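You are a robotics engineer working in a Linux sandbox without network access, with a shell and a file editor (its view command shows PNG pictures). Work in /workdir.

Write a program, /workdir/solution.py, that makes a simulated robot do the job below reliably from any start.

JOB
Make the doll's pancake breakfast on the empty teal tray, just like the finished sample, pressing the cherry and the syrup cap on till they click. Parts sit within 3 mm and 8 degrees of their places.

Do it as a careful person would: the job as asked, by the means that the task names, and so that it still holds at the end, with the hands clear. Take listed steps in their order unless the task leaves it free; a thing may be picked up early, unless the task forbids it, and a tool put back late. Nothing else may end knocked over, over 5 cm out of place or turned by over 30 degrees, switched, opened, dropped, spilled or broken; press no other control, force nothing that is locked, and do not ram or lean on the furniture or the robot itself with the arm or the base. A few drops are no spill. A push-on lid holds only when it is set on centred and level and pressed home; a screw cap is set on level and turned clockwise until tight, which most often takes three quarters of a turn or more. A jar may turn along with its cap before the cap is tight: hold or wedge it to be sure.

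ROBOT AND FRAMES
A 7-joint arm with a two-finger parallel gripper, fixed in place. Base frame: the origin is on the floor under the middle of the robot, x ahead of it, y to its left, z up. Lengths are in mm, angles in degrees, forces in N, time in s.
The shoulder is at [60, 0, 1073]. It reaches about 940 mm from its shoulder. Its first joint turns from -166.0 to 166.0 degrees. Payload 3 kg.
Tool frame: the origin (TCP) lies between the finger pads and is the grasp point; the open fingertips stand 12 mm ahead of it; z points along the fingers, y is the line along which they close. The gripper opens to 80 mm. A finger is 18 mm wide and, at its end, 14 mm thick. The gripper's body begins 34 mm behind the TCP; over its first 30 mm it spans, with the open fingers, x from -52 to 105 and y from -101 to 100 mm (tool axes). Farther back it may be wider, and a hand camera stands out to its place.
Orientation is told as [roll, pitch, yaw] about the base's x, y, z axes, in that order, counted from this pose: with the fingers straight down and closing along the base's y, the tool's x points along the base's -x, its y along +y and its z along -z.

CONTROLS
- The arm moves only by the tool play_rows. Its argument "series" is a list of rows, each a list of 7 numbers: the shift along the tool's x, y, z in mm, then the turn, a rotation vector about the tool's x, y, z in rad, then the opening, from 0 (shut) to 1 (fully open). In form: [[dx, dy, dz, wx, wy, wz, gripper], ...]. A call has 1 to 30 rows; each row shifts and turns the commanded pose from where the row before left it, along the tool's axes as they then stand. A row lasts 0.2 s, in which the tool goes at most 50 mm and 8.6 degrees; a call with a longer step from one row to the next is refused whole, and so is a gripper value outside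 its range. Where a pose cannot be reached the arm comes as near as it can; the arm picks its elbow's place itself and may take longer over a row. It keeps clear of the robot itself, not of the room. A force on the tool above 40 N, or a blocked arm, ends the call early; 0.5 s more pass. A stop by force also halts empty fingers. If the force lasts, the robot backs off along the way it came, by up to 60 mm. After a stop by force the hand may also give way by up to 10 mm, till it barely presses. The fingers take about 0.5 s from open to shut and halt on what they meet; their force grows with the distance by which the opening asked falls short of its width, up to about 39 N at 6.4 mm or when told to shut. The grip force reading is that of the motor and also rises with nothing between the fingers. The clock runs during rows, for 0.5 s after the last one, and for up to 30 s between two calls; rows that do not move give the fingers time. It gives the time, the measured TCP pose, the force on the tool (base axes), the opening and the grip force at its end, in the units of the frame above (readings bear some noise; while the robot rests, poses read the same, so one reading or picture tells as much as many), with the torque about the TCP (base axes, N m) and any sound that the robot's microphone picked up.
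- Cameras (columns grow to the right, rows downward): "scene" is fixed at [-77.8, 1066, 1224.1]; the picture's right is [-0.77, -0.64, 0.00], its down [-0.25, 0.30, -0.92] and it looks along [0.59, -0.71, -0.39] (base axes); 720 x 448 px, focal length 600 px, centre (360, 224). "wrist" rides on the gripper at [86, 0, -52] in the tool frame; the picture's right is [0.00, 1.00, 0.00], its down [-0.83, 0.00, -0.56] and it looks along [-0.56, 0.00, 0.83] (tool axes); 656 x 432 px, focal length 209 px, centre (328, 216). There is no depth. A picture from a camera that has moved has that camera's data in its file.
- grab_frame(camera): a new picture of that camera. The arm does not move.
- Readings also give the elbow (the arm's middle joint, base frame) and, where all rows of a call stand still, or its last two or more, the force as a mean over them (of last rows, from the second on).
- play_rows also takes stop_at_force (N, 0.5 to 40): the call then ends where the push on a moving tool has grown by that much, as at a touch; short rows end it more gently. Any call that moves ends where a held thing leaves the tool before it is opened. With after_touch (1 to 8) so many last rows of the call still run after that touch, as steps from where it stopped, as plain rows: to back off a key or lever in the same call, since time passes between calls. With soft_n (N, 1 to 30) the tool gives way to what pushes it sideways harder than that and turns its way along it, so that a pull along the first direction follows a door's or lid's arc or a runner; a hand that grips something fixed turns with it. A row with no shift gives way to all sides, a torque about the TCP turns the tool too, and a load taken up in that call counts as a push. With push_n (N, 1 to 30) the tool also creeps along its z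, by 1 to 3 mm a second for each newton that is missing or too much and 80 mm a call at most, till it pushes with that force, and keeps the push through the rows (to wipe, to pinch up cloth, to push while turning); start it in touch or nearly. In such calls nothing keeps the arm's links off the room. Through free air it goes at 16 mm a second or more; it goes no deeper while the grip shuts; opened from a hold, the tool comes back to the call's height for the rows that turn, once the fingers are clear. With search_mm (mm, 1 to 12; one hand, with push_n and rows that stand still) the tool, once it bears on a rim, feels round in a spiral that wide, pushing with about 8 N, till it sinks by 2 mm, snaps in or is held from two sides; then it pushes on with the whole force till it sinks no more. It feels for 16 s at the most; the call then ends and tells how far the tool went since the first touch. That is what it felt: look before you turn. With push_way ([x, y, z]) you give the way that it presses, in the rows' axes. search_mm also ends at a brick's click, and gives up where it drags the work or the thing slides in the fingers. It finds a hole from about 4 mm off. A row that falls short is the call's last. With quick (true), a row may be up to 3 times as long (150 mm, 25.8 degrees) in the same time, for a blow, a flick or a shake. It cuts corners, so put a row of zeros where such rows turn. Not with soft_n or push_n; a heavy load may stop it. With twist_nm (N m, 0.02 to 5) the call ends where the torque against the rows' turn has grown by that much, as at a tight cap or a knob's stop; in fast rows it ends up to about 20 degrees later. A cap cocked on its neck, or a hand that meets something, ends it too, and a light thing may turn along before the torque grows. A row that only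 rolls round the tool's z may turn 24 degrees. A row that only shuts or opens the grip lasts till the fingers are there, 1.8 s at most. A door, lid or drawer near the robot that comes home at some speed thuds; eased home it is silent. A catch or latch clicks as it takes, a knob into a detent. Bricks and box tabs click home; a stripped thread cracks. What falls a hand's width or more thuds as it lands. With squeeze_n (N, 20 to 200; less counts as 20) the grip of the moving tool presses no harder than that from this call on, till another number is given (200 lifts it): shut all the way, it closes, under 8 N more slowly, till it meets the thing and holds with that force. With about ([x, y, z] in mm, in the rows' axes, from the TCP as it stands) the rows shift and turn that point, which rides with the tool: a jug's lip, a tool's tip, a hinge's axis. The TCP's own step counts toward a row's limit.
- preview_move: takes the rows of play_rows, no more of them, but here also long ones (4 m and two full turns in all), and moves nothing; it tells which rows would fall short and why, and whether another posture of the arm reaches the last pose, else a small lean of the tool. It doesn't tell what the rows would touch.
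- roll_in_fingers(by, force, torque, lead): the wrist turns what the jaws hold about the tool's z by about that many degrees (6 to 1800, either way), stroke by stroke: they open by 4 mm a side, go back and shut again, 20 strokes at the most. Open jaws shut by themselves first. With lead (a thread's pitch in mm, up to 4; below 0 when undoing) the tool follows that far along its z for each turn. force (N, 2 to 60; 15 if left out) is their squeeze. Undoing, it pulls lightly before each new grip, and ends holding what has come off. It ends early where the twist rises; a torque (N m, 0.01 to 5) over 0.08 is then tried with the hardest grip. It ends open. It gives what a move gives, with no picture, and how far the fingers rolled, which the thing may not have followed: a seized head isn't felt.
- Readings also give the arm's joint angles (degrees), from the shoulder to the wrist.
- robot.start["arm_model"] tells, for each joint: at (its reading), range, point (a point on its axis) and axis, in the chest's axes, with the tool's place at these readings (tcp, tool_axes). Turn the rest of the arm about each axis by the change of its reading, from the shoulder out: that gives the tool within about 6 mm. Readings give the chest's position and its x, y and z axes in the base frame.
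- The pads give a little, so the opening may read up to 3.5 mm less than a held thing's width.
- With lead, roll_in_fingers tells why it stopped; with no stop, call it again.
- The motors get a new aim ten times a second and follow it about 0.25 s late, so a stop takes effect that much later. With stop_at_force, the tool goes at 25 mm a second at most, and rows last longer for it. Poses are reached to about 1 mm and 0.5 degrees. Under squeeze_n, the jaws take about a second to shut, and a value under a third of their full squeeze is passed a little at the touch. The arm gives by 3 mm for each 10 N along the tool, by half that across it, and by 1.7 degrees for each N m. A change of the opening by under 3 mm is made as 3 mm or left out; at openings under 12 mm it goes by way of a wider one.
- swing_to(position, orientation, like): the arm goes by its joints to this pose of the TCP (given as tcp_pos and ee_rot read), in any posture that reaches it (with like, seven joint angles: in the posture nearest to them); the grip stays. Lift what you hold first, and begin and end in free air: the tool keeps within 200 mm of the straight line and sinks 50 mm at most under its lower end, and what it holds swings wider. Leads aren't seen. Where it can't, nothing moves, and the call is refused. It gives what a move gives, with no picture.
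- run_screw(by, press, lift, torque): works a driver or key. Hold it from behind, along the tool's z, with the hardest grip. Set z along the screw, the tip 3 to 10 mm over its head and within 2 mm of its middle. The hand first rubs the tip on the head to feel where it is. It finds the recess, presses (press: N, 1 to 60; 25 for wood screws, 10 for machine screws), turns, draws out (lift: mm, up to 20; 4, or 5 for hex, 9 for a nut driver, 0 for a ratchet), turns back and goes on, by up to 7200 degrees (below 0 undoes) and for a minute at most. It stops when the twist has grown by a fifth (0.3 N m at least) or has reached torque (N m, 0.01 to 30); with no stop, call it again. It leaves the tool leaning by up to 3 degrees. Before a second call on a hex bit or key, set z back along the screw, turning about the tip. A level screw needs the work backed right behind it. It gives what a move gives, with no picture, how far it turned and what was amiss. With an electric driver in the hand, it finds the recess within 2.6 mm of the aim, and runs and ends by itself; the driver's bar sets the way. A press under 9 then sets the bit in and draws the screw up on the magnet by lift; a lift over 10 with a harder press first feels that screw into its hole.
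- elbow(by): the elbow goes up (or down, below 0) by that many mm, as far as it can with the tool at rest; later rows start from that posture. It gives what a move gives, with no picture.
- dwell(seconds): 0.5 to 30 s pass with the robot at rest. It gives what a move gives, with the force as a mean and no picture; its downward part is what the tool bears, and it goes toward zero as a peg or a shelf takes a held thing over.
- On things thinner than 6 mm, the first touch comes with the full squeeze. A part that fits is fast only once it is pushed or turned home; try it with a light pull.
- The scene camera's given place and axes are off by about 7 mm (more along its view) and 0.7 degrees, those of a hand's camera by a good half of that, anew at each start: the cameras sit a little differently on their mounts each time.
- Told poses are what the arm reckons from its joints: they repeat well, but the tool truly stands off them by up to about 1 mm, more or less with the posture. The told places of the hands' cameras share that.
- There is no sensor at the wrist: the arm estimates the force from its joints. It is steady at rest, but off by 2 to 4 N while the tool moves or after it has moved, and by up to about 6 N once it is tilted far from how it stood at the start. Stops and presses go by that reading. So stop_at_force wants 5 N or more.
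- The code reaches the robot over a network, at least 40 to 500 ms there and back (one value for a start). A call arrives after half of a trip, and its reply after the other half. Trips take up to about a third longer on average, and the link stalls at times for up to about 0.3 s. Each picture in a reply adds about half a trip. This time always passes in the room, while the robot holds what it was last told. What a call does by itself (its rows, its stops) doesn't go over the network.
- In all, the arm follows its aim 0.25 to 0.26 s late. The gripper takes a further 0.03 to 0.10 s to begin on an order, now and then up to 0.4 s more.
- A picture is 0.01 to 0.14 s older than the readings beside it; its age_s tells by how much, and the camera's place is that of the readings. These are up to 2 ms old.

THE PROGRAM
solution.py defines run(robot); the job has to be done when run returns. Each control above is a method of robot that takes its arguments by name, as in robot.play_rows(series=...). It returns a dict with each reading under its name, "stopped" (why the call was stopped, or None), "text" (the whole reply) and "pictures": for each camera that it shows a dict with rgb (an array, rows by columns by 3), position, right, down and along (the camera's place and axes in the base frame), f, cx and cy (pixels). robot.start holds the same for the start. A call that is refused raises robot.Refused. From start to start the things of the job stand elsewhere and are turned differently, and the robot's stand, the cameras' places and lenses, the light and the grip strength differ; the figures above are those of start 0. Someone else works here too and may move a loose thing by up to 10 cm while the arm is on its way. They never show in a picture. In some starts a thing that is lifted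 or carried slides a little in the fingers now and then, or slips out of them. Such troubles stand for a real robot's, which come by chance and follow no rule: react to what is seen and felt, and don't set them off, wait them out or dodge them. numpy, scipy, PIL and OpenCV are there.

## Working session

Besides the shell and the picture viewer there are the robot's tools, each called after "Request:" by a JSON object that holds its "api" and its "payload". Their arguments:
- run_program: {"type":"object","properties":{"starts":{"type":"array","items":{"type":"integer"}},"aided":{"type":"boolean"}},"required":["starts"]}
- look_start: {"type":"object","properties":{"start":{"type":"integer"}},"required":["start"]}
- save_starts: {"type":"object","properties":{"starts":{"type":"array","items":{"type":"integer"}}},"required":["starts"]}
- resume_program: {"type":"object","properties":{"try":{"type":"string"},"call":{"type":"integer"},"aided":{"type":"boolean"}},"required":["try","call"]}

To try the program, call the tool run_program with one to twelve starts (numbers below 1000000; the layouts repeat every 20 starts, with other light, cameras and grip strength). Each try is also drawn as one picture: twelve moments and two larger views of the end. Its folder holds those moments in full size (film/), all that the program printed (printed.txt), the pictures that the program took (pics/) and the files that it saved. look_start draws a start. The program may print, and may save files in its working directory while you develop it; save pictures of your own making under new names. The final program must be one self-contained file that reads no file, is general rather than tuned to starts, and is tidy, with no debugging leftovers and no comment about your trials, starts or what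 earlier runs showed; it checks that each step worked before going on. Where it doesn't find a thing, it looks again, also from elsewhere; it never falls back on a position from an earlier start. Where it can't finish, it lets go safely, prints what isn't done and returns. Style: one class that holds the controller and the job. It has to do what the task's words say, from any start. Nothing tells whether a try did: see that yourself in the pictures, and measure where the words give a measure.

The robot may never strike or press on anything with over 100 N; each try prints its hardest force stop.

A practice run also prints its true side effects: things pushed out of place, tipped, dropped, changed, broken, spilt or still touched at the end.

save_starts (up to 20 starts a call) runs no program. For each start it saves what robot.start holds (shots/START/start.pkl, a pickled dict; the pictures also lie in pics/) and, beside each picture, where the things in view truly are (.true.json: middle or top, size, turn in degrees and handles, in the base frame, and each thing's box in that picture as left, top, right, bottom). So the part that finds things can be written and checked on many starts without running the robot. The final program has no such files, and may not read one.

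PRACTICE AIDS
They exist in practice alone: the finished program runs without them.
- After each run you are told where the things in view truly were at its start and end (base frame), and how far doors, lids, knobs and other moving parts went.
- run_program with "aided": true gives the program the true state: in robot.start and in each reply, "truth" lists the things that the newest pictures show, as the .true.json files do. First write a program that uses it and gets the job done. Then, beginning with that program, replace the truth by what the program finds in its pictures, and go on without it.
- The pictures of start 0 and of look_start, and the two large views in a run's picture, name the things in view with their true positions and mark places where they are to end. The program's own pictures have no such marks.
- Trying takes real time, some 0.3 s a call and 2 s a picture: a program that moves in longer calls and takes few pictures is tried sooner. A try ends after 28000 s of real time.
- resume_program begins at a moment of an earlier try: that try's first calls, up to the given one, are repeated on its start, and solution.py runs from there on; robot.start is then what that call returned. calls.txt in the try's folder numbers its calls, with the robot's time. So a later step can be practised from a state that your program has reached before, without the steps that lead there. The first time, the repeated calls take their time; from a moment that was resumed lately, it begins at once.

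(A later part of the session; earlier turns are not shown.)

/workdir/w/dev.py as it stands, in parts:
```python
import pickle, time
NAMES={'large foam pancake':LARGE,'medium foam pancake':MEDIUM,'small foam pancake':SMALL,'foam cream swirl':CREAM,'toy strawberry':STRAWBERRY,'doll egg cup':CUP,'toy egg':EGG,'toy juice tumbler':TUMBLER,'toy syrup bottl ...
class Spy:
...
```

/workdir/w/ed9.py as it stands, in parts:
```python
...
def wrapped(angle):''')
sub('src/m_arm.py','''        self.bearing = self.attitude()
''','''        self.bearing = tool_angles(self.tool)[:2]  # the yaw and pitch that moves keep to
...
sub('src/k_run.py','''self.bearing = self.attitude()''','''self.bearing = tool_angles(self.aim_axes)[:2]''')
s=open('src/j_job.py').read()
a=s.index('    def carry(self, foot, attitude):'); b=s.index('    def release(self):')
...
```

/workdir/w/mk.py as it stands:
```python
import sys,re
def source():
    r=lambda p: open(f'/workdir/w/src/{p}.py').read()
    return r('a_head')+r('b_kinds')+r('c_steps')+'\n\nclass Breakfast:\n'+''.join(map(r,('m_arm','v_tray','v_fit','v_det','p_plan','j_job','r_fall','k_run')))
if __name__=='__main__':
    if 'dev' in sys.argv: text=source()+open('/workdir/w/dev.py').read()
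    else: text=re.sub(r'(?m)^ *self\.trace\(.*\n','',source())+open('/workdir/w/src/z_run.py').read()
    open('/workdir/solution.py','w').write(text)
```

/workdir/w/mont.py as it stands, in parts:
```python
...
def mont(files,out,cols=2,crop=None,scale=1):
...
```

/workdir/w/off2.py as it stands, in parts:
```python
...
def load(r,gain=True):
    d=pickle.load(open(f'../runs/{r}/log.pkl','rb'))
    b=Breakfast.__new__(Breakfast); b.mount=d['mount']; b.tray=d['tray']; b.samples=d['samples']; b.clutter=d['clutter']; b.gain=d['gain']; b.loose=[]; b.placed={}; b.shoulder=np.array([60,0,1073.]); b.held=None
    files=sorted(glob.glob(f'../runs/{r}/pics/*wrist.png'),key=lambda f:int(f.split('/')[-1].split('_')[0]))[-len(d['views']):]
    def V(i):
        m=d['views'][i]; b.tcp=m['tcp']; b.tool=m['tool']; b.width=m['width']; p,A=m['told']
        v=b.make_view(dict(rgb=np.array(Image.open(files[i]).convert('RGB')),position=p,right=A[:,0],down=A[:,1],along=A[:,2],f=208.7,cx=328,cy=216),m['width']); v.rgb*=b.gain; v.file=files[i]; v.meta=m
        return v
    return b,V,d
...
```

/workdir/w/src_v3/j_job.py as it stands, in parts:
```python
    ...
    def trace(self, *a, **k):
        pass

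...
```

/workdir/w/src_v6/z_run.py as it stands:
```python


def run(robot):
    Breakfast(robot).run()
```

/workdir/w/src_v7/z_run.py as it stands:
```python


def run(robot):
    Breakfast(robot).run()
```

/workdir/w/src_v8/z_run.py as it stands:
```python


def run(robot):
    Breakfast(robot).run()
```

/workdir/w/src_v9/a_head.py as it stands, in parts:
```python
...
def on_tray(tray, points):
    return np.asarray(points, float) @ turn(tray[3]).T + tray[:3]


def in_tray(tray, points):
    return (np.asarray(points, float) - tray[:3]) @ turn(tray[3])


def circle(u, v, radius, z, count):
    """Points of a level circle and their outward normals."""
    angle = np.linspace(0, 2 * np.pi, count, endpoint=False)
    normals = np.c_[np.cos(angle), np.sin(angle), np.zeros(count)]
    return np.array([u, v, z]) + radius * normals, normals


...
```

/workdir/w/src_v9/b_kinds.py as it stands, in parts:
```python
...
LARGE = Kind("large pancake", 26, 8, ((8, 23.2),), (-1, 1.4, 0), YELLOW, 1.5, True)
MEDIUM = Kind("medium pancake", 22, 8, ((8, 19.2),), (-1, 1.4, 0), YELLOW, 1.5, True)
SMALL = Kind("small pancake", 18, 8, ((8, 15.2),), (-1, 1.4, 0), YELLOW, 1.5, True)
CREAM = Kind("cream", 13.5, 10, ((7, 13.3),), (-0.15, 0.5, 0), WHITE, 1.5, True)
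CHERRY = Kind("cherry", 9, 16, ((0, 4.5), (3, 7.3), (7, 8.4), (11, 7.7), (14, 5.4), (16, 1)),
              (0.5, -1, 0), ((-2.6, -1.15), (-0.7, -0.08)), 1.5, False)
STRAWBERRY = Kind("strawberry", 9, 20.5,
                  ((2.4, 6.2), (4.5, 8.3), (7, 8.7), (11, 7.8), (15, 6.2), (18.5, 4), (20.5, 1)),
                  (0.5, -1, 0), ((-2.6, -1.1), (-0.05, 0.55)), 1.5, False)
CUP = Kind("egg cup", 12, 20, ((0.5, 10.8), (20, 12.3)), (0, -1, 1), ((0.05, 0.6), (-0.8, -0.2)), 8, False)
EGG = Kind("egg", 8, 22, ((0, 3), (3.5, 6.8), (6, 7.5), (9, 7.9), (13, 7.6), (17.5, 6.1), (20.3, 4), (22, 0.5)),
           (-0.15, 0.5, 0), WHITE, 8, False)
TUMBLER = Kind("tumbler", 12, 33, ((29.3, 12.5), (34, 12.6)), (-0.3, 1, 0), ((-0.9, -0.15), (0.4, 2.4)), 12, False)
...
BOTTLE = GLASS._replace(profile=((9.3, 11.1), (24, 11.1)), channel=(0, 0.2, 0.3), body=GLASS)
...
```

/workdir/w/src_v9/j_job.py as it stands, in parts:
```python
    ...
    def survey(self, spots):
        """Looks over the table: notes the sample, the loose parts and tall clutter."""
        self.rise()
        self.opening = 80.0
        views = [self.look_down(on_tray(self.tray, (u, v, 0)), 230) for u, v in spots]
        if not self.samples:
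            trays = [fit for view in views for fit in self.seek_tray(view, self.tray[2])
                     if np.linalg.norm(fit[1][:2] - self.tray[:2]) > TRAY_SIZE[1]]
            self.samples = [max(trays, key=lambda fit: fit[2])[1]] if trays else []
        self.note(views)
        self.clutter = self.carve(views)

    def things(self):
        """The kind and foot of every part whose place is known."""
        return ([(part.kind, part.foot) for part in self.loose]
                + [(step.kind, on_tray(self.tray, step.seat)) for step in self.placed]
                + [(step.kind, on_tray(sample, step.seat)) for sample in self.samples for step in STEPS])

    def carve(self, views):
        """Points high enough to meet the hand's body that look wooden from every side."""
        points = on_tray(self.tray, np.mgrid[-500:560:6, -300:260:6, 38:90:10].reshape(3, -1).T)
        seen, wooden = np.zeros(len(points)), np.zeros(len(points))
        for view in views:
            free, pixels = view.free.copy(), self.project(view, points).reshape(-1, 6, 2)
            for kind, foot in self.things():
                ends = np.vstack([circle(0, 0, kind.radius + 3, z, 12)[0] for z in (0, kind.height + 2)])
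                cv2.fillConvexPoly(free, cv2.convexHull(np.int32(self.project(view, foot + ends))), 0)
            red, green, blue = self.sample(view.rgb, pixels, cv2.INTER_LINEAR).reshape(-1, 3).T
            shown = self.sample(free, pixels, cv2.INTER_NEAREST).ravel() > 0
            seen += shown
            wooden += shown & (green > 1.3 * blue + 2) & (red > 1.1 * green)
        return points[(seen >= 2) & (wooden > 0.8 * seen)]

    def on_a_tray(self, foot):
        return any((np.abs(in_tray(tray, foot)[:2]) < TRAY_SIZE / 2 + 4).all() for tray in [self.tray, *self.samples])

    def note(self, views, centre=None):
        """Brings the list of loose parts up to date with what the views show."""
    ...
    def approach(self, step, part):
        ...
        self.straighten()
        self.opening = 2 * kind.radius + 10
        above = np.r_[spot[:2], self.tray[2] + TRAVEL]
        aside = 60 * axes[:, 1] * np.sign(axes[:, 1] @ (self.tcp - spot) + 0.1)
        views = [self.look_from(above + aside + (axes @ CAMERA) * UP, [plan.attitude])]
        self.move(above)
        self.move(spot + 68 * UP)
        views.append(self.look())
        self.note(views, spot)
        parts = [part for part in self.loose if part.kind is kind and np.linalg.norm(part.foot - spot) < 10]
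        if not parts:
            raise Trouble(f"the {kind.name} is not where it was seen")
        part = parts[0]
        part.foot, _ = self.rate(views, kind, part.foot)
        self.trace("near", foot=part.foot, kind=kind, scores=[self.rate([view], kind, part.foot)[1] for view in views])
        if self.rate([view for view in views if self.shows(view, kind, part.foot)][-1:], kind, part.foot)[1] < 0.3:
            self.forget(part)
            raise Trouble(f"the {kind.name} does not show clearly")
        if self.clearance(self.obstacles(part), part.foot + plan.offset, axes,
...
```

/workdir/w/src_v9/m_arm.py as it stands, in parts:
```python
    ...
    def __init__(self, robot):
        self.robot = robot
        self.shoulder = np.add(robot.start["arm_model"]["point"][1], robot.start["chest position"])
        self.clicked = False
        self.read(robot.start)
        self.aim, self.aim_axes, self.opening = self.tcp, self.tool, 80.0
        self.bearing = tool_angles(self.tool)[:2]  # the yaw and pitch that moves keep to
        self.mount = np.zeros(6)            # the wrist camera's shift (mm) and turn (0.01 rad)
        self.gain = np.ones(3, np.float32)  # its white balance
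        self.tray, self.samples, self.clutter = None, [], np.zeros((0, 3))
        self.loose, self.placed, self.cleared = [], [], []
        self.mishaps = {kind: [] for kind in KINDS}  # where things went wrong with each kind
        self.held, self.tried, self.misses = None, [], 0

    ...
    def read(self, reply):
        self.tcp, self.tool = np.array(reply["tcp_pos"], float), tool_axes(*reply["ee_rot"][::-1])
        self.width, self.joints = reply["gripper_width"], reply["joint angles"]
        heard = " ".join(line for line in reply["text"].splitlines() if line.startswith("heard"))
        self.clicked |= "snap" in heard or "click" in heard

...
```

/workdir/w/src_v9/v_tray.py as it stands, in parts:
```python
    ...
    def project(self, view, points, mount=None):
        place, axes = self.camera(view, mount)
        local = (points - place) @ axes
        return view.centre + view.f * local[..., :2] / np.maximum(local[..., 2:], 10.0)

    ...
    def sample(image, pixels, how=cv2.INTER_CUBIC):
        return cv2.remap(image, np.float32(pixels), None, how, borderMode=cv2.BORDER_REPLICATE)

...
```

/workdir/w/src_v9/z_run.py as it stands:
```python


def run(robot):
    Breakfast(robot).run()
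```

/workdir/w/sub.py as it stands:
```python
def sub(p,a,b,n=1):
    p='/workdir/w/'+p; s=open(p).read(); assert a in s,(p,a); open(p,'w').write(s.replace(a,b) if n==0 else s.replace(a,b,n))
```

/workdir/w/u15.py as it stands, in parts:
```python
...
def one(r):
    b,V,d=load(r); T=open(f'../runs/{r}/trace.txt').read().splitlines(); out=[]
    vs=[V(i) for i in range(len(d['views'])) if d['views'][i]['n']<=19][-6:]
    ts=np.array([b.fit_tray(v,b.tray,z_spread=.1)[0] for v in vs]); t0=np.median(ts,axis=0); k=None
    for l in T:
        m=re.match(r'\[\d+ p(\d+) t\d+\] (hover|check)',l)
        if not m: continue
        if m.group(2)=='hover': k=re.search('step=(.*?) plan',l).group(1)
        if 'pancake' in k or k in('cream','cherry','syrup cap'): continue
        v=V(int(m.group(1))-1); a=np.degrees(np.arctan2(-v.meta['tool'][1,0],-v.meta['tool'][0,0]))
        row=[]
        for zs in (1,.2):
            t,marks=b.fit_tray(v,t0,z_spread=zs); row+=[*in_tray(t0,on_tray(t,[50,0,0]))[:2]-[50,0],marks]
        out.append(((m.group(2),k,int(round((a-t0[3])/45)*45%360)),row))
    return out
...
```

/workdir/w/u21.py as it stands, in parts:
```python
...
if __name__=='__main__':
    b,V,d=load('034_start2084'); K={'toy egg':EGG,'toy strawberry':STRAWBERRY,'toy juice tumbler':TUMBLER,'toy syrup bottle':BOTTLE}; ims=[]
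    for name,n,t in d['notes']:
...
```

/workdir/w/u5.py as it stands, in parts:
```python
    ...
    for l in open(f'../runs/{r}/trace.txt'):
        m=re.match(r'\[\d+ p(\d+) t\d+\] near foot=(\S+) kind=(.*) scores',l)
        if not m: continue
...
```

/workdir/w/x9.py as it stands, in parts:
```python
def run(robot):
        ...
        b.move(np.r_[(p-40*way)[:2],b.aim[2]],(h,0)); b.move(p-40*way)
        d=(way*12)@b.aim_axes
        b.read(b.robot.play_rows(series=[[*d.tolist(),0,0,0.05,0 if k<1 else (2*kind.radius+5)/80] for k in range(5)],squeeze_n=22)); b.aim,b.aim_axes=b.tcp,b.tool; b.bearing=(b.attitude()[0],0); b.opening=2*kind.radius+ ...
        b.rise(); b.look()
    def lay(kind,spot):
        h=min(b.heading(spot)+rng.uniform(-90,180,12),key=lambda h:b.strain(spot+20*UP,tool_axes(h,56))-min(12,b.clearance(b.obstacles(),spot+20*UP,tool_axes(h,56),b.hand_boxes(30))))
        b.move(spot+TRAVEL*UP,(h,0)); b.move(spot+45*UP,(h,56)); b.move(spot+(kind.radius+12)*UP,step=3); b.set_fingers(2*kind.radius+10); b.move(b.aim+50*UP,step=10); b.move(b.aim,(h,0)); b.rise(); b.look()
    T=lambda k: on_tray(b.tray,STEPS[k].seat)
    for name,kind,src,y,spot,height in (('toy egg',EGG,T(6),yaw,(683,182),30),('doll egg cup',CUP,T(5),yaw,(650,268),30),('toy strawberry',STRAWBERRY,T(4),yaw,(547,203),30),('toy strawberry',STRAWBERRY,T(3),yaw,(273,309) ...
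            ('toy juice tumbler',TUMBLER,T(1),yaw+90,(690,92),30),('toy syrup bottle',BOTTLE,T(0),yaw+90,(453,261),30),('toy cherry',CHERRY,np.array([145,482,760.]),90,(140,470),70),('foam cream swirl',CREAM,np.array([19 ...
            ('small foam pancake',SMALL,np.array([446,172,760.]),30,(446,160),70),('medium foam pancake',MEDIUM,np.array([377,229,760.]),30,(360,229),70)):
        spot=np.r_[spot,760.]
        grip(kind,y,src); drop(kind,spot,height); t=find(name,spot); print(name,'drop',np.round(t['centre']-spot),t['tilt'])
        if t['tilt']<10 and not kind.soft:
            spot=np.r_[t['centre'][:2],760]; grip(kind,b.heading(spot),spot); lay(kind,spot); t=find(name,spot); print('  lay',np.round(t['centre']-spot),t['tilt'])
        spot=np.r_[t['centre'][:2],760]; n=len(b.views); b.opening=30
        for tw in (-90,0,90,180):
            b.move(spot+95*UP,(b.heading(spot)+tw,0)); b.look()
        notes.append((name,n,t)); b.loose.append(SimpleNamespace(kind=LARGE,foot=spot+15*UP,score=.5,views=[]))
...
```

```bash
cd /workdir/w; python - <<'EOF'
from sub import sub
sub('src/j_job.py','''        self.note(views)
        self.clutter = self.carve(views)
''','''        self.note(views)
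        self.carve(views)
''')
s=open('src/j_job.py').read()
a=s.index('    def carve('); b=s.index('    def on_a_tray(')
s=s[:a]+'''    def carve(self, views):
        """Notes as clutter what looks wooden from every side, and the unseen space above and around that."""
        if self.space is None:
            self.space = on_tray(self.tray, np.moveaxis(np.mgrid[-500:560:6, -300:300:6, 38:90:10], 0, -1))
            self.votes = np.zeros((2, *self.space.shape[:3]))
        for view in views:
            free, pixels = view.free.copy(), self.project(view, self.space).reshape(len(self.space), -1, 2)
            for kind, foot in self.things():
                ends = np.vstack([circle(0, 0, kind.radius + 3, z, 12)[0] for z in (0, kind.height + 2)])
                cv2.fillConvexPoly(free, cv2.convexHull(np.int32(self.project(view, foot + ends))), 0)
            red, green, blue = self.sample(view.rgb, pixels, cv2.INTER_LINEAR).transpose(2, 0, 1)
            shown = self.sample(free, pixels, cv2.INTER_NEAREST) > 0
            self.votes += np.reshape([shown, shown & (green > 1.3 * blue + 2) & (red > 1.1 * green)], self.votes.shape)
        seen, wooden = self.votes
        possible = wooden >= 0.7 * seen
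        around = cv2.dilate(np.uint8((possible & (seen >= 2)).any(axis=2)), np.ones((7, 7)))
        self.clutter = self.space[possible & (around[..., None] > 0)]

'''+s[b:]
open('src/j_job.py','w').write(s)
sub('src/j_job.py','''        self.note(views, spot)
        parts = [part for part in self.loose if part.kind is kind and np.linalg.norm(part.foot - spot) < 10]''','''        self.note(views, spot)
        self.carve(views)
        parts = [part for part in self.loose if part.kind is kind and np.linalg.norm(part.foot - spot) < 10]''')
sub('src/m_arm.py','''        self.loose, self.placed, self.cleared = [], [], []
''','''        self.space, self.votes = None, None  # points that the hand's body passes; how often seen, how often wooden
        self.loose, self.placed, self.cleared = [], [], []
''')
EOF
cat > u33.py <<'EOF'
from off2 import *
import sys,re
N={'large foam pancake':LARGE,'medium foam pancake':MEDIUM,'small foam pancake':SMALL,'foam cream swirl':CREAM,'toy strawberry':STRAWBERRY,'doll egg cup':CUP,'toy egg':EGG,'toy juice tumbler':TUMBLER,'toy syrup bottle':BOTTLE,'toy cherry':CHERRY}
tiles=[]
for r in sorted(sum([glob.glob('../runs/'+a) for a in sys.argv[1:]],[])):
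    r=r.split('/')[-1]; b,V,d=load(r); b.space=None; b.placed=[]
    T=open(f'../runs/{r}/trace.txt').read()
    p=int(re.search(r'p(\d+) t\d+\] survey',T).group(1))
    near=[int(x) for x in re.findall(r'p(\d+) t\d+\] near',T)]
    def setloose(v):
        b.loose=[SimpleNamespace(kind=N[t['name']],foot=np.array(t['centre'])-[0,0,N[t['name']].height/2]) for t in v if t['name'] in N]
    setloose(d['truth0'])
    t=time.time(); b.carve([V(i) for i in range(p-10,p)]); t=time.time()-t; c0=b.clutter
    for q in near:
        setloose(d['views'][q-1]['truth']); b.carve([V(q-2),V(q-1)])
    c1=b.clutter
    f=lambda c:[int((np.abs(c[:,2]-b.tray[2]-z)<3).sum()) for z in range(38,90,10)]
    print(r,int(r.split('start')[1])%20,f(c0),f(c1),round(t,2))
    im=np.zeros((220,400,3),np.uint8)
    def px(P): q=in_tray(b.tray,P); return np.int32(np.c_[(q[...,0]+500)/2.7,(300-q[...,1])/2.7])
    for t in d['truth0']:
        if t['name'] in N: cv2.circle(im,tuple(px(np.array([t['centre']]))[0].tolist()),int(N[t['name']].radius/2.7),(255,255,0),1)
    for x in px(c0): im[max(0,x[1]-1):x[1]+1,max(0,x[0]-1):x[0]+1]=(255,0,0)
    for x in px(c1[c1[:,2]>b.tray[2]+55]): im[max(0,x[1]-1):x[1]+1,max(0,x[0]-1):x[0]+1,1]=255
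    cv2.putText(im,r,(5,210),0,.5,(255,255,255)); im[0]=im[:,0]=90; tiles.append(im)
mont(tiles,'a.png',cols=4)
EOF
python u33.py '051*' '045*' '046*'
```

```text
045_start1058 18 [30, 22, 18, 22, 8, 0] [15, 14, 23, 24, 10, 0] 0.42
045_start206 6 [31, 29, 35, 39, 50, 61] [22, 18, 20, 27, 17, 20] 0.35
045_start2063 3 [36, 29, 26, 26, 13, 1] [15, 12, 22, 29, 12, 0] 0.31
045_start3159 19 [23, 22, 29, 30, 15, 12] [16, 18, 22, 23, 11, 18] 0.34
045_start5094 14 [47, 36, 33, 30, 21, 9] [19, 15, 19, 21, 11, 0] 0.31
045_start6000 0 [33, 43, 46, 46, 47, 54] [16, 16, 21, 18, 10, 3] 0.31
045_start6002 2 [68, 78, 116, 153, 176, 197] [28, 27, 42, 50, 71, 70] 0.28
045_start7005 5 [32, 44, 49, 60, 74, 78] [29, 26, 31, 46, 81, 121] 0.32
045_start7007 7 [28, 22, 25, 30, 17, 6] [18, 15, 22, 22, 12, 0] 0.31
045_start7010 10 [30, 30, 26, 26, 14, 1] [15, 13, 25, 22, 10, 1] 0.31
045_start7012 12 [28, 26, 45, 53, 60, 68] [21, 27, 27, 23, 16, 12] 0.24
045_start7016 16 [41, 40, 54, 75, 94, 111] [12, 10, 18, 24, 13, 15] 0.28
046_start7016 16 [45, 43, 54, 73, 90, 110] [13, 11, 21, 24, 11, 14] 0.29
046_start8001 1 [68, 63, 73, 79, 89, 105] [20, 17, 26, 31, 26, 19] 0.31
046_start8004 4 [53, 47, 42, 35, 15, 12] [12, 14, 21, 23, 13, 0] 0.29
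046_start8008 8 [85, 112, 150, 186, 214, 241] [18, 18, 24, 25, 14, 1] 0.3
046_start8009 9 [45, 42, 43, 72, 94, 125] [47, 82, 120, 165, 175, 187] 0.3
046_start8011 11 [34, 31, 27, 28, 15, 8] [21, 14, 20, 23, 18, 71] 0.31
046_start8013 13 [30, 26, 28, 26, 12, 18] [27, 71, 147, 181, 218, 235] 0.28
046_start8014 14 [36, 26, 25, 26, 7, 0] [14, 13, 21, 28, 13, 15] 0.28
046_start8015 15 [31, 39, 40, 49, 65, 69] [23, 31, 35, 31, 14, 0] 0.29
046_start8017 17 [47, 47, 57, 82, 93, 113] [18, 29, 65, 89, 139, 170] 0.32
046_start8018 18 [36, 28, 30, 23, 11, 0] [21, 13, 24, 21, 14, 0] 0.28
046_start8019 19 [36, 26, 43, 47, 37, 26] [17, 17, 26, 25, 10, 0] 0.34
051_start9000 0 [39, 43, 57, 75, 79, 86] [21, 24, 29, 24, 13, 22] 0.3
```

View /workdir/w/a.png

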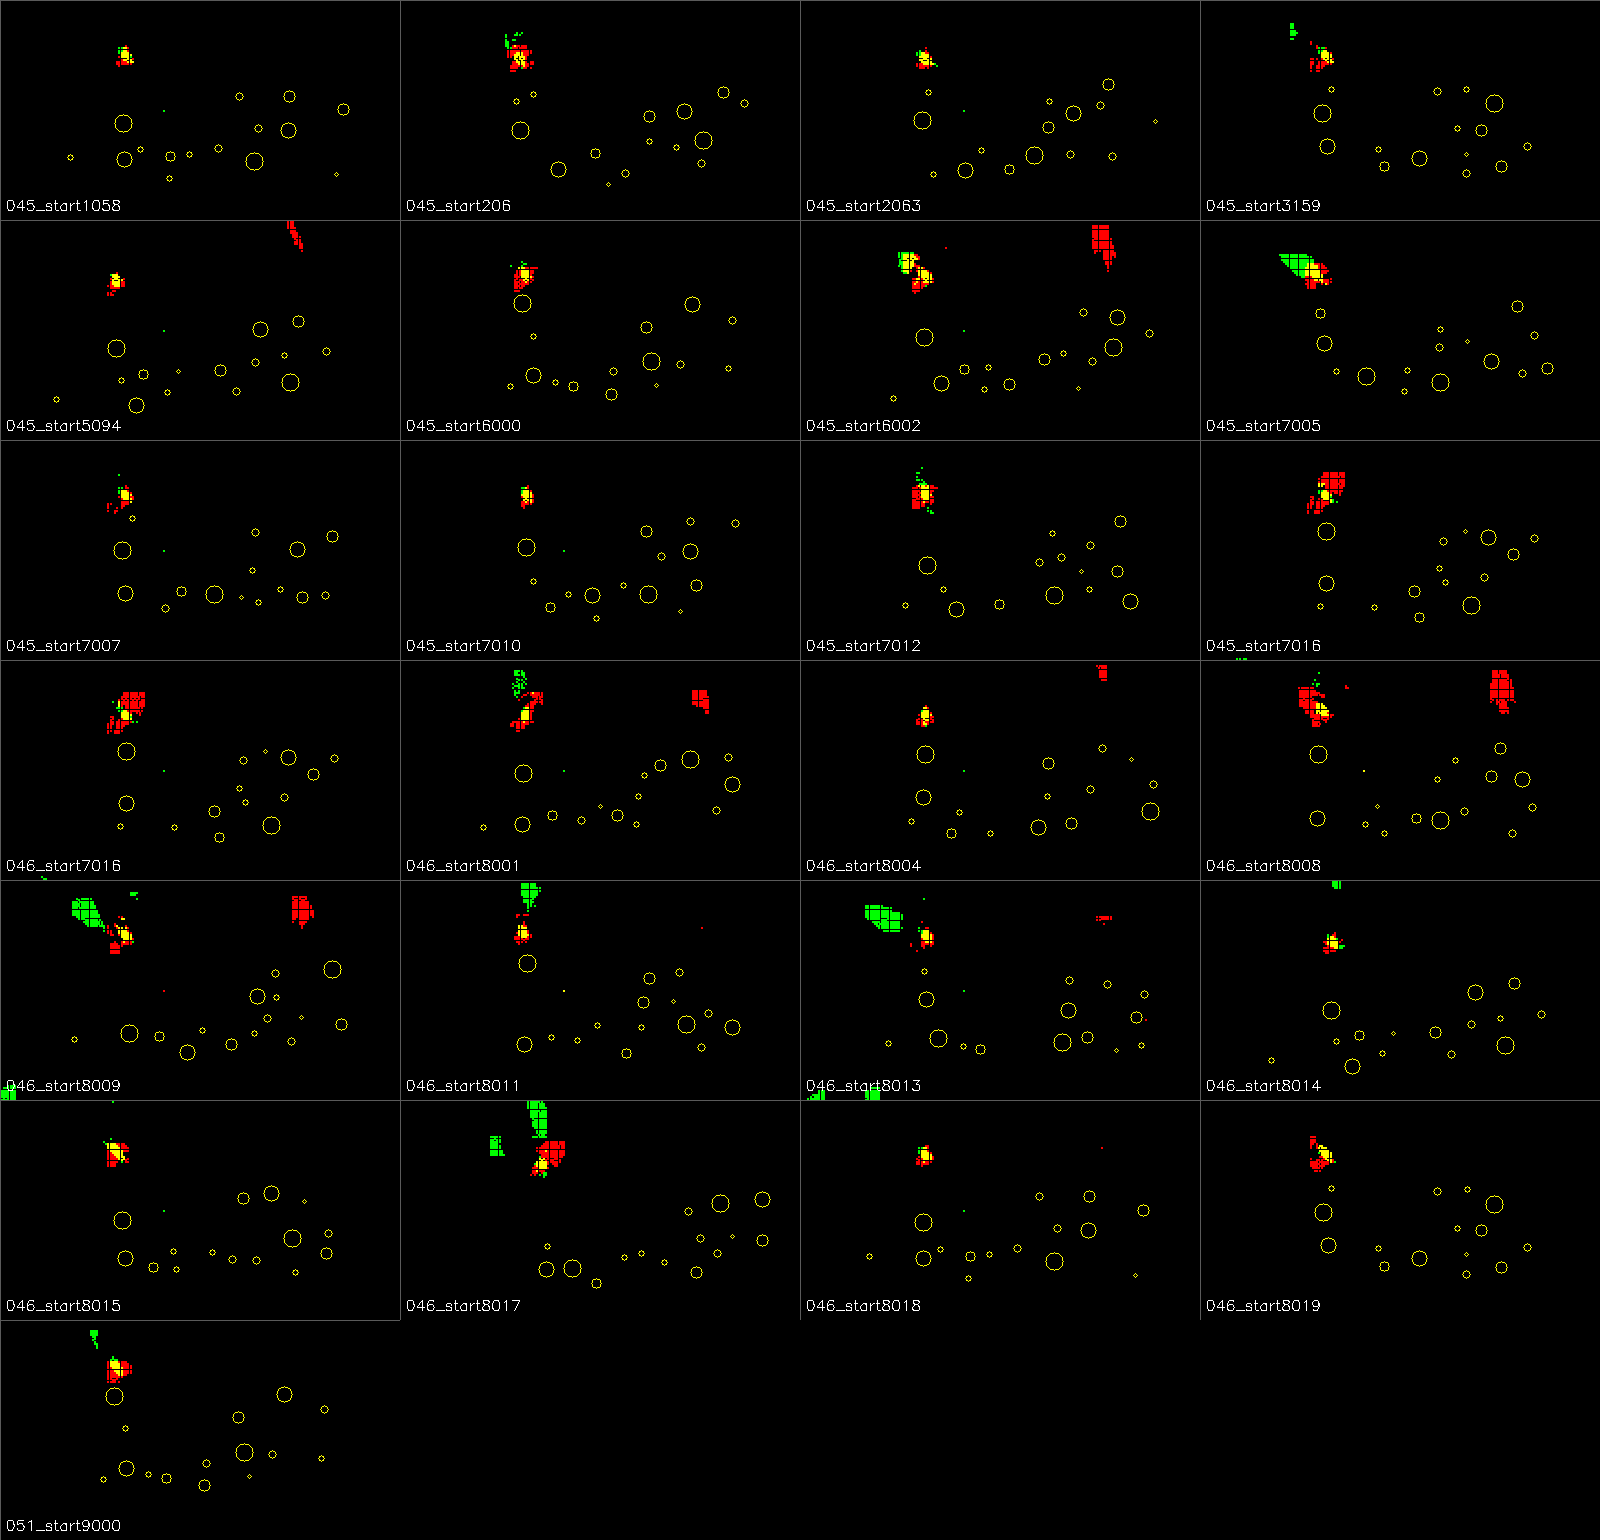

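```bash
cd /workdir/w; python - <<'EOF'
from sub import sub
sub('src/j_job.py','''        around = cv2.dilate(np.uint8((possible & (seen >= 2)).any(axis=2)), np.ones((7, 7)))
        self.clutter = self.space[possible & (around[..., None] > 0)]
''','''        nearby = cv2.boxFilter(np.uint8((possible & (seen >= 2)).any(axis=2)), -1, (7, 7), normalize=False)
        self.clutter = self.space[possible & (nearby[..., None] > 2)]  # the thin spindle does not count
''')
EOF
python u33.py '051*' '045_start[67]*' '046_start800*' '046_start8015'; sed -n 1,30p ../runs/051_start9000/trace.txt | cut -c1-220; sed -n 28,60p ../runs/051_start9000/moves.txt | cut -c1-220
```

```text
045_start6000 0 [31, 39, 44, 43, 43, 45] [16, 15, 20, 18, 10, 3] 0.41
045_start6002 2 [59, 60, 89, 124, 141, 159] [28, 23, 31, 29, 33, 29] 0.34
045_start7005 5 [24, 33, 38, 45, 56, 58] [29, 26, 31, 43, 72, 107] 0.37
045_start7007 7 [28, 22, 25, 28, 14, 5] [18, 15, 22, 21, 11, 0] 0.29
045_start7010 10 [30, 30, 26, 26, 14, 1] [15, 13, 24, 21, 10, 1] 0.28
045_start7012 12 [27, 23, 34, 39, 45, 49] [21, 27, 27, 23, 16, 11] 0.4
045_start7016 16 [40, 38, 45, 62, 77, 91] [12, 10, 18, 24, 13, 5] 0.27
046_start8001 1 [55, 47, 56, 60, 62, 71] [20, 16, 25, 26, 23, 13] 0.36
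046_start8004 4 [40, 30, 25, 26, 14, 1] [12, 14, 21, 22, 13, 0] 0.27
046_start8008 8 [80, 95, 117, 146, 169, 193] [18, 18, 24, 24, 14, 0] 0.32
046_start8009 9 [43, 38, 36, 57, 70, 99] [42, 70, 99, 122, 113, 104] 0.26
046_start8015 15 [24, 28, 30, 38, 49, 53] [23, 31, 33, 30, 14, 0] 0.25
051_start9000 0 [34, 35, 45, 57, 60, 66] [21, 24, 29, 24, 12, 17] 0.28
[16 p8 t29] tray pose=[557.6,443.7,760.5,314.2] mount=[1.0,5.2,3.9,-0.4,-0.1,-0.3] gain=[1.399999976158142,1.600000023841858,1.7000000476837158]
[19 p8 t44] felt error=-0.29 touched=True
[40 p18 t79] survey cpu=20.34 n=16 samples=([-351.8,36.7,1.2]) clutter=17 loose=((syrup ca,0.98,[242,-21]),(large pa,0.96,[161,-58]),(medium p,0.95,[268,99]),(medium p,0.94,[-159,-101]),(large pa,0.92,[-191,93]),(small p
[40 p18 t79] labelfit n=10 e=(-118.75,0.44) true=-120.75
[40 p18 t79] grasp kind=syrup bottle at=[535.4,342.5,760.2] score=0.74 room=11.72 att=(45.78,0)
[47 p20 t113] near foot=[535.2,342.4,760.1] kind=syrup bottle scores=(0.79,0.83)
[52 p21 t123] labelfit n=13 e=(-120.75,0.43) true=-120.75
[52 p21 t123] picked yaw=-74.97 foot=[0.4,0.0,21.5] w=21.20
[56 p22 t129] hover step=syrup bottle plan={cost=-5.64 room=5.95 lift=0.00 attitude=(30.03,0)} tray=[0.3,0.3,-0.1,-0.1] marks=131
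[59 p22 t135] down left=2.89 clicked=False
[60 p22 t136] trouble text=the syrup bottle does not go onto its seat
[67 p22 t155] labelfit n=0 e=(-140.75,0.00) true=65.25
[67 p22 t155] grasp kind=syrup bottle at=[535.2,342.4,760.1] score=0.50 room=11.09 att=(220.79,0)
[73 p24 t161] near foot=[535.1,342.4,760.2] kind=syrup bottle scores=(0.71,0.81)
[78 p25 t172] labelfit n=3 e=(-176.75,1.00) true=65.25
[78 p25 t172] picked yaw=44.03 foot=[-0.1,0.0,21.3] w=21.20
[82 p26 t182] hover step=syrup bottle plan={cost=-12.26 room=12.43 lift=0.00 attitude=(44.03,0)} tray=[0.1,0.2,0.1,0.0] marks=146
[84 p26 t187] down left=-0.19 clicked=False
[88 p27 t192] check off=[0.2,0.1,-0.0] score=0.71 marks=195 clicked=False
[90 p28 t193] labelfit n=1 e=(109.25,0.00) true=-117.75
[90 p28 t193] label error=109.25 shown=0.00
[92 p29 t200] labelfit n=2 e=(-117.75,0.28) true=-117.75
[92 p29 t200] label error=-117.75 shown=0.28
[94 p30 t204] labelfit n=3 e=(-118.75,0.92) true=-117.75
[94 p30 t204] label error=-118.75 shown=0.92
[94 p30 t204] trouble text=the bottle's label faces the wrong way
[95 p30 t206] labelfit n=3 e=(-118.75,0.92) true=-117.75
[95 p30 t206] grasp kind=syrup bottle at=[598.1,460.4,769.2] score=1.00 room=2.97 att=(145.56,0)
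[100 p32 t211] near foot=[598.2,460.3,769.2] kind=syrup bottle scores=(0.67,0.71)
[105 p33 t221] labelfit n=6 e=(-120.75,1.00) true=-117.75
48 2 None 116.0 [535.6, 342.9, 820.8] [0.2, 0.0, 45.9] [0.7, 1.7, 0.6] 31.5 0.0 q -13.3  None  [] 
49 13 6.0 119.4 [535.1, 342.4, 786.4] [-0.2, -0.2, 45.8] [-0.3, 0.6, 2.0] 31.5 0.0 q -11.9  None  [] 
50 7 6.0 121.6 [535.4, 342.6, 781.6] [-0.2, -0.2, 45.8] [-1.0, 1.5, 1.0] 31.5 0.0 q -11.7  None  [] 
51 3 None 123.4 [535.4, 342.6, 781.6] [-0.2, -0.2, 45.8] [-1.0, 1.4, 1.1] 21.2 19.2 q -11.7  None  [] 
53 4 None 125.4 [535.5, 343.0, 824.8] [0.2, 0.1, 45.8] [0.6, -0.5, -0.7] 21.2 18.8 q -12.9  None  [] | syrup bottle [-0.3,-0.4,-0.2] tilt 0 yaw 75.0
54 6 None 127.4 [597.2, 460.6, 824.8] [0.0, 0.1, 30.2] [1.0, 0.7, 0.7] 21.2 18.7 q -14.7  None  [] | syrup bottle [-0.0,0.4,0.8] tilt 0 yaw 59.0
55 3 None 128.8 [598.1, 460.3, 809.0] [0.0, 0.0, 30.2] [0.6, 0.0, 0.9] 21.2 19.0 q -14.3  None  [] | syrup bottle [0.2,-0.2,0.0] tilt 0 yaw 59.0
57 3 None 130.7 [598.0, 459.9, 803.5] [0.0, 0.0, 30.2] [0.1, 0.8, 0.4] 21.2 18.4 q -14.1  None  [] | syrup bottle [-0.1,0.1,0.5] tilt 0 yaw 59.0
58 11 6.0 133.2 [597.9, 460.1, 793.8] [0.0, 0.0, 30.2] [0.0, 0.4, 0.8] 21.2 19.3 q -13.8  stopped in row 9: the force on the tool changed by as much as was asked; the commanded pose now lies on the row's line, as far alo
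59 5 6.0 134.7 [597.9, 460.2, 793.6] [0.0, 0.0, 29.7] [0.5, 0.3, 1.2] 21.2 19.7 q -13.8  stopped in row 4: the force on the tool changed by as much as was asked; the commanded pose now lies on the row's line, as far alon
60 3 None 136.1 [598.0, 460.0, 797.6] [0.0, 0.0, 30.2] [-0.4, -0.1, 0.8] 21.2 18.5 q -13.8  None  [] | syrup bottle [0.0,0.0,0.6] tilt 0 yaw 59.0
61 3 None 137.5 [598.2, 460.2, 824.5] [0.0, 0.1, 30.2] [0.8, -1.9, 1.0] 21.2 19.3 q -14.2  None  [] | syrup bottle [0.3,-0.1,0.5] tilt 0 yaw 59.0
62 30 None 144.3 [535.5, 342.5, 824.9] [-0.1, -0.2, -140.2] [1.4, 0.6, 1.4] 21.2 18.8 q 21.6  None  [] | syrup bottle [-0.7,0.1,0.9] tilt 0 yaw -111.0
63 3 None 145.7 [534.8, 342.5, 803.6] [-0.1, -0.1, -139.8] [1.1, -0.3, 1.1] 21.2 18.9 q 20.6  None  [] | syrup bottle [-0.9,-0.1,0.6] tilt 0 yaw -111.0
64 18 6.0 149.9 [534.9, 342.6, 781.9] [-0.1, -0.2, -139.8] [0.6, 0.7, 0.9] 21.2 18.8 q 19.4  stopped in row 17: the force on the tool changed by as much as was asked; the commanded pose now lies on the row's line, as far
65 3 None 151.6 [534.7, 342.2, 781.8] [-0.1, -0.2, -139.8] [0.1, 1.1, 0.3] 30.2 0.1 q 19.4  None  [] 
66 4 None 153.2 [535.1, 342.2, 802.0] [0.3, 0.2, -140.2] [-1.1, 0.6, -0.3] 30.2 0.0 q 20.3  None  [] 
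67 4 None 154.7 [534.7, 342.2, 880.9] [0.0, 0.1, -140.2] [0.0, -0.6, -0.7] 30.2 0.1 q 25.9  None  [] 
68 0 None 156.0 [534.6, 342.3, 880.7] [0.0, 0.1, -140.2] [0.1, -0.6, -0.7] 30.2 0.2 q 25.9 elbow None ['out of reach, approached as far as the arm can: row 1'] [] 
69 5 None 157.8 [430.5, 330.8, 880.3] [0.0, 0.3, -139.3] [-0.2, 0.6, 0.1] 30.2 0.1 q 31.4  None  [] 
71 5 None 160.1 [535.1, 342.4, 880.0] [0.0, 0.2, -139.3] [0.7, 0.5, 3.0] 30.2 0.1 q 25.3  None  [] 
72 3 None 161.4 [535.0, 342.5, 827.8] [0.0, 0.2, -139.2] [0.8, 1.7, 0.5] 30.2 0.1 q 22.6  None  [] 
74 2 None 164.2 [535.0, 342.4, 821.0] [0.0, 0.2, -139.3] [0.8, 0.6, 1.4] 30.2 0.0 q 22.2  None  [] 
75 13 6.0 167.6 [535.2, 342.4, 786.5] [0.0, 0.2, -139.3] [-0.7, 1.6, 1.6] 30.2 0.1 q 20.2  None  [] 
76 7 6.0 169.8 [534.9, 342.6, 781.4] [0.0, 0.2, -139.3] [-0.9, 1.2, 1.9] 30.2 0.1 q 19.9  None  [] 
77 3 None 171.7 [535.0, 342.5, 781.5] [0.0, 0.2, -139.3] [-0.9, 1.2, 1.9] 21.2 21.4 q 19.9  None  [] 
79 4 None 173.8 [534.7, 342.4, 825.0] [0.0, -0.3, -139.3] [-0.1, -0.2, 0.0] 21.2 21.5 q 23.2  None  [] | syrup bottle [-0.0,0.5,0.0] tilt 1 yaw -111.0
80 29 None 180.6 [597.4, 460.2, 824.5] [0.2, 0.1, 44.0] [-0.4, 0.5, -0.4] 21.2 21.5 q -9.7  None  [] | syrup bottle [0.4,0.1,-0.5] tilt 0 yaw 72.0
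81 3 None 181.9 [597.1, 460.5, 809.2] [0.2, 0.1, 44.0] [0.5, 0.6, 1.4] 21.2 21.4 q -9.4  None  [] | syrup bottle [-0.3,0.4,0.2] tilt 0 yaw 72.0
83 4 None 184.0 [597.6, 460.4, 803.0] [0.2, 0.1, 44.1] [0.8, 0.9, 3.0] 21.2 21.1 q -9.3  None  [] | syrup bottle [0.0,0.8,0.0] tilt 0 yaw 72.0
84 11 6.0 187.0 [598.1, 460.8, 790.4] [0.2, 0.1, 44.0] [-0.5, 1.6, 3.6] 21.2 21.1 q -9.0  None  [] | syrup bottle [-0.1,0.2,0.4] tilt 0 yaw 72.0
85 3 None 188.6 [597.9, 460.5, 789.1] [0.2, 0.1, 44.0] [0.2, 1.1, 1.7] 30.2 0.2 q -9.0  None  [] 
86 4 None 190.2 [597.7, 460.7, 809.6] [0.2, 0.1, 44.1] [1.8, 0.2, 0.3] 30.2 0.1 q -9.1  None  [] 
```

View /workdir/w/a.png

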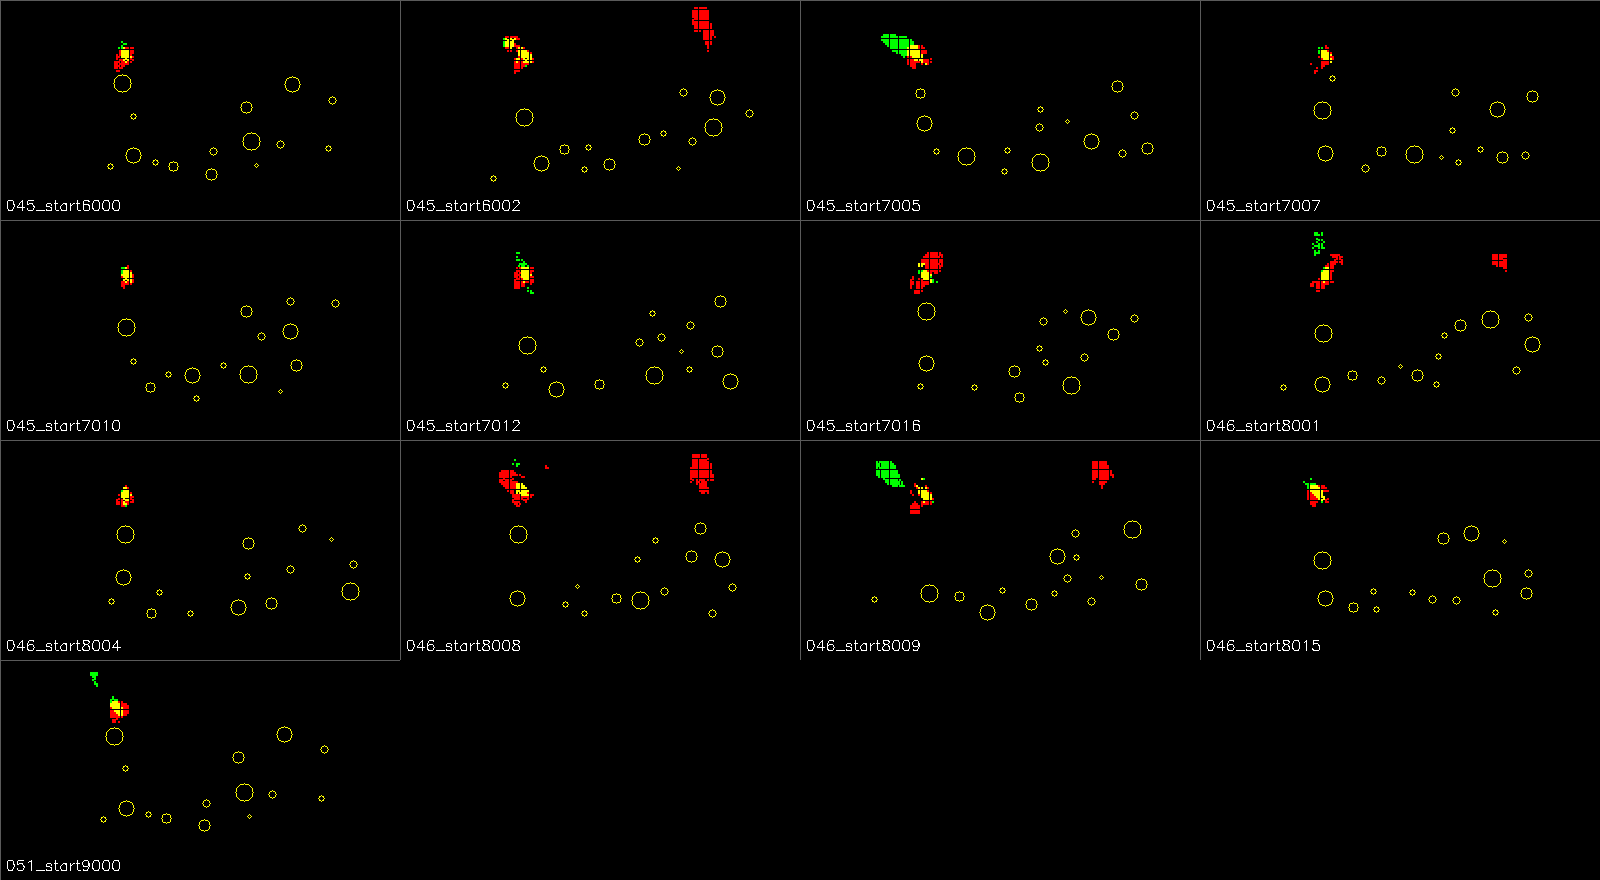

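```bash
cd /workdir/w; python mk.py dev
```

```text
(no output)
```

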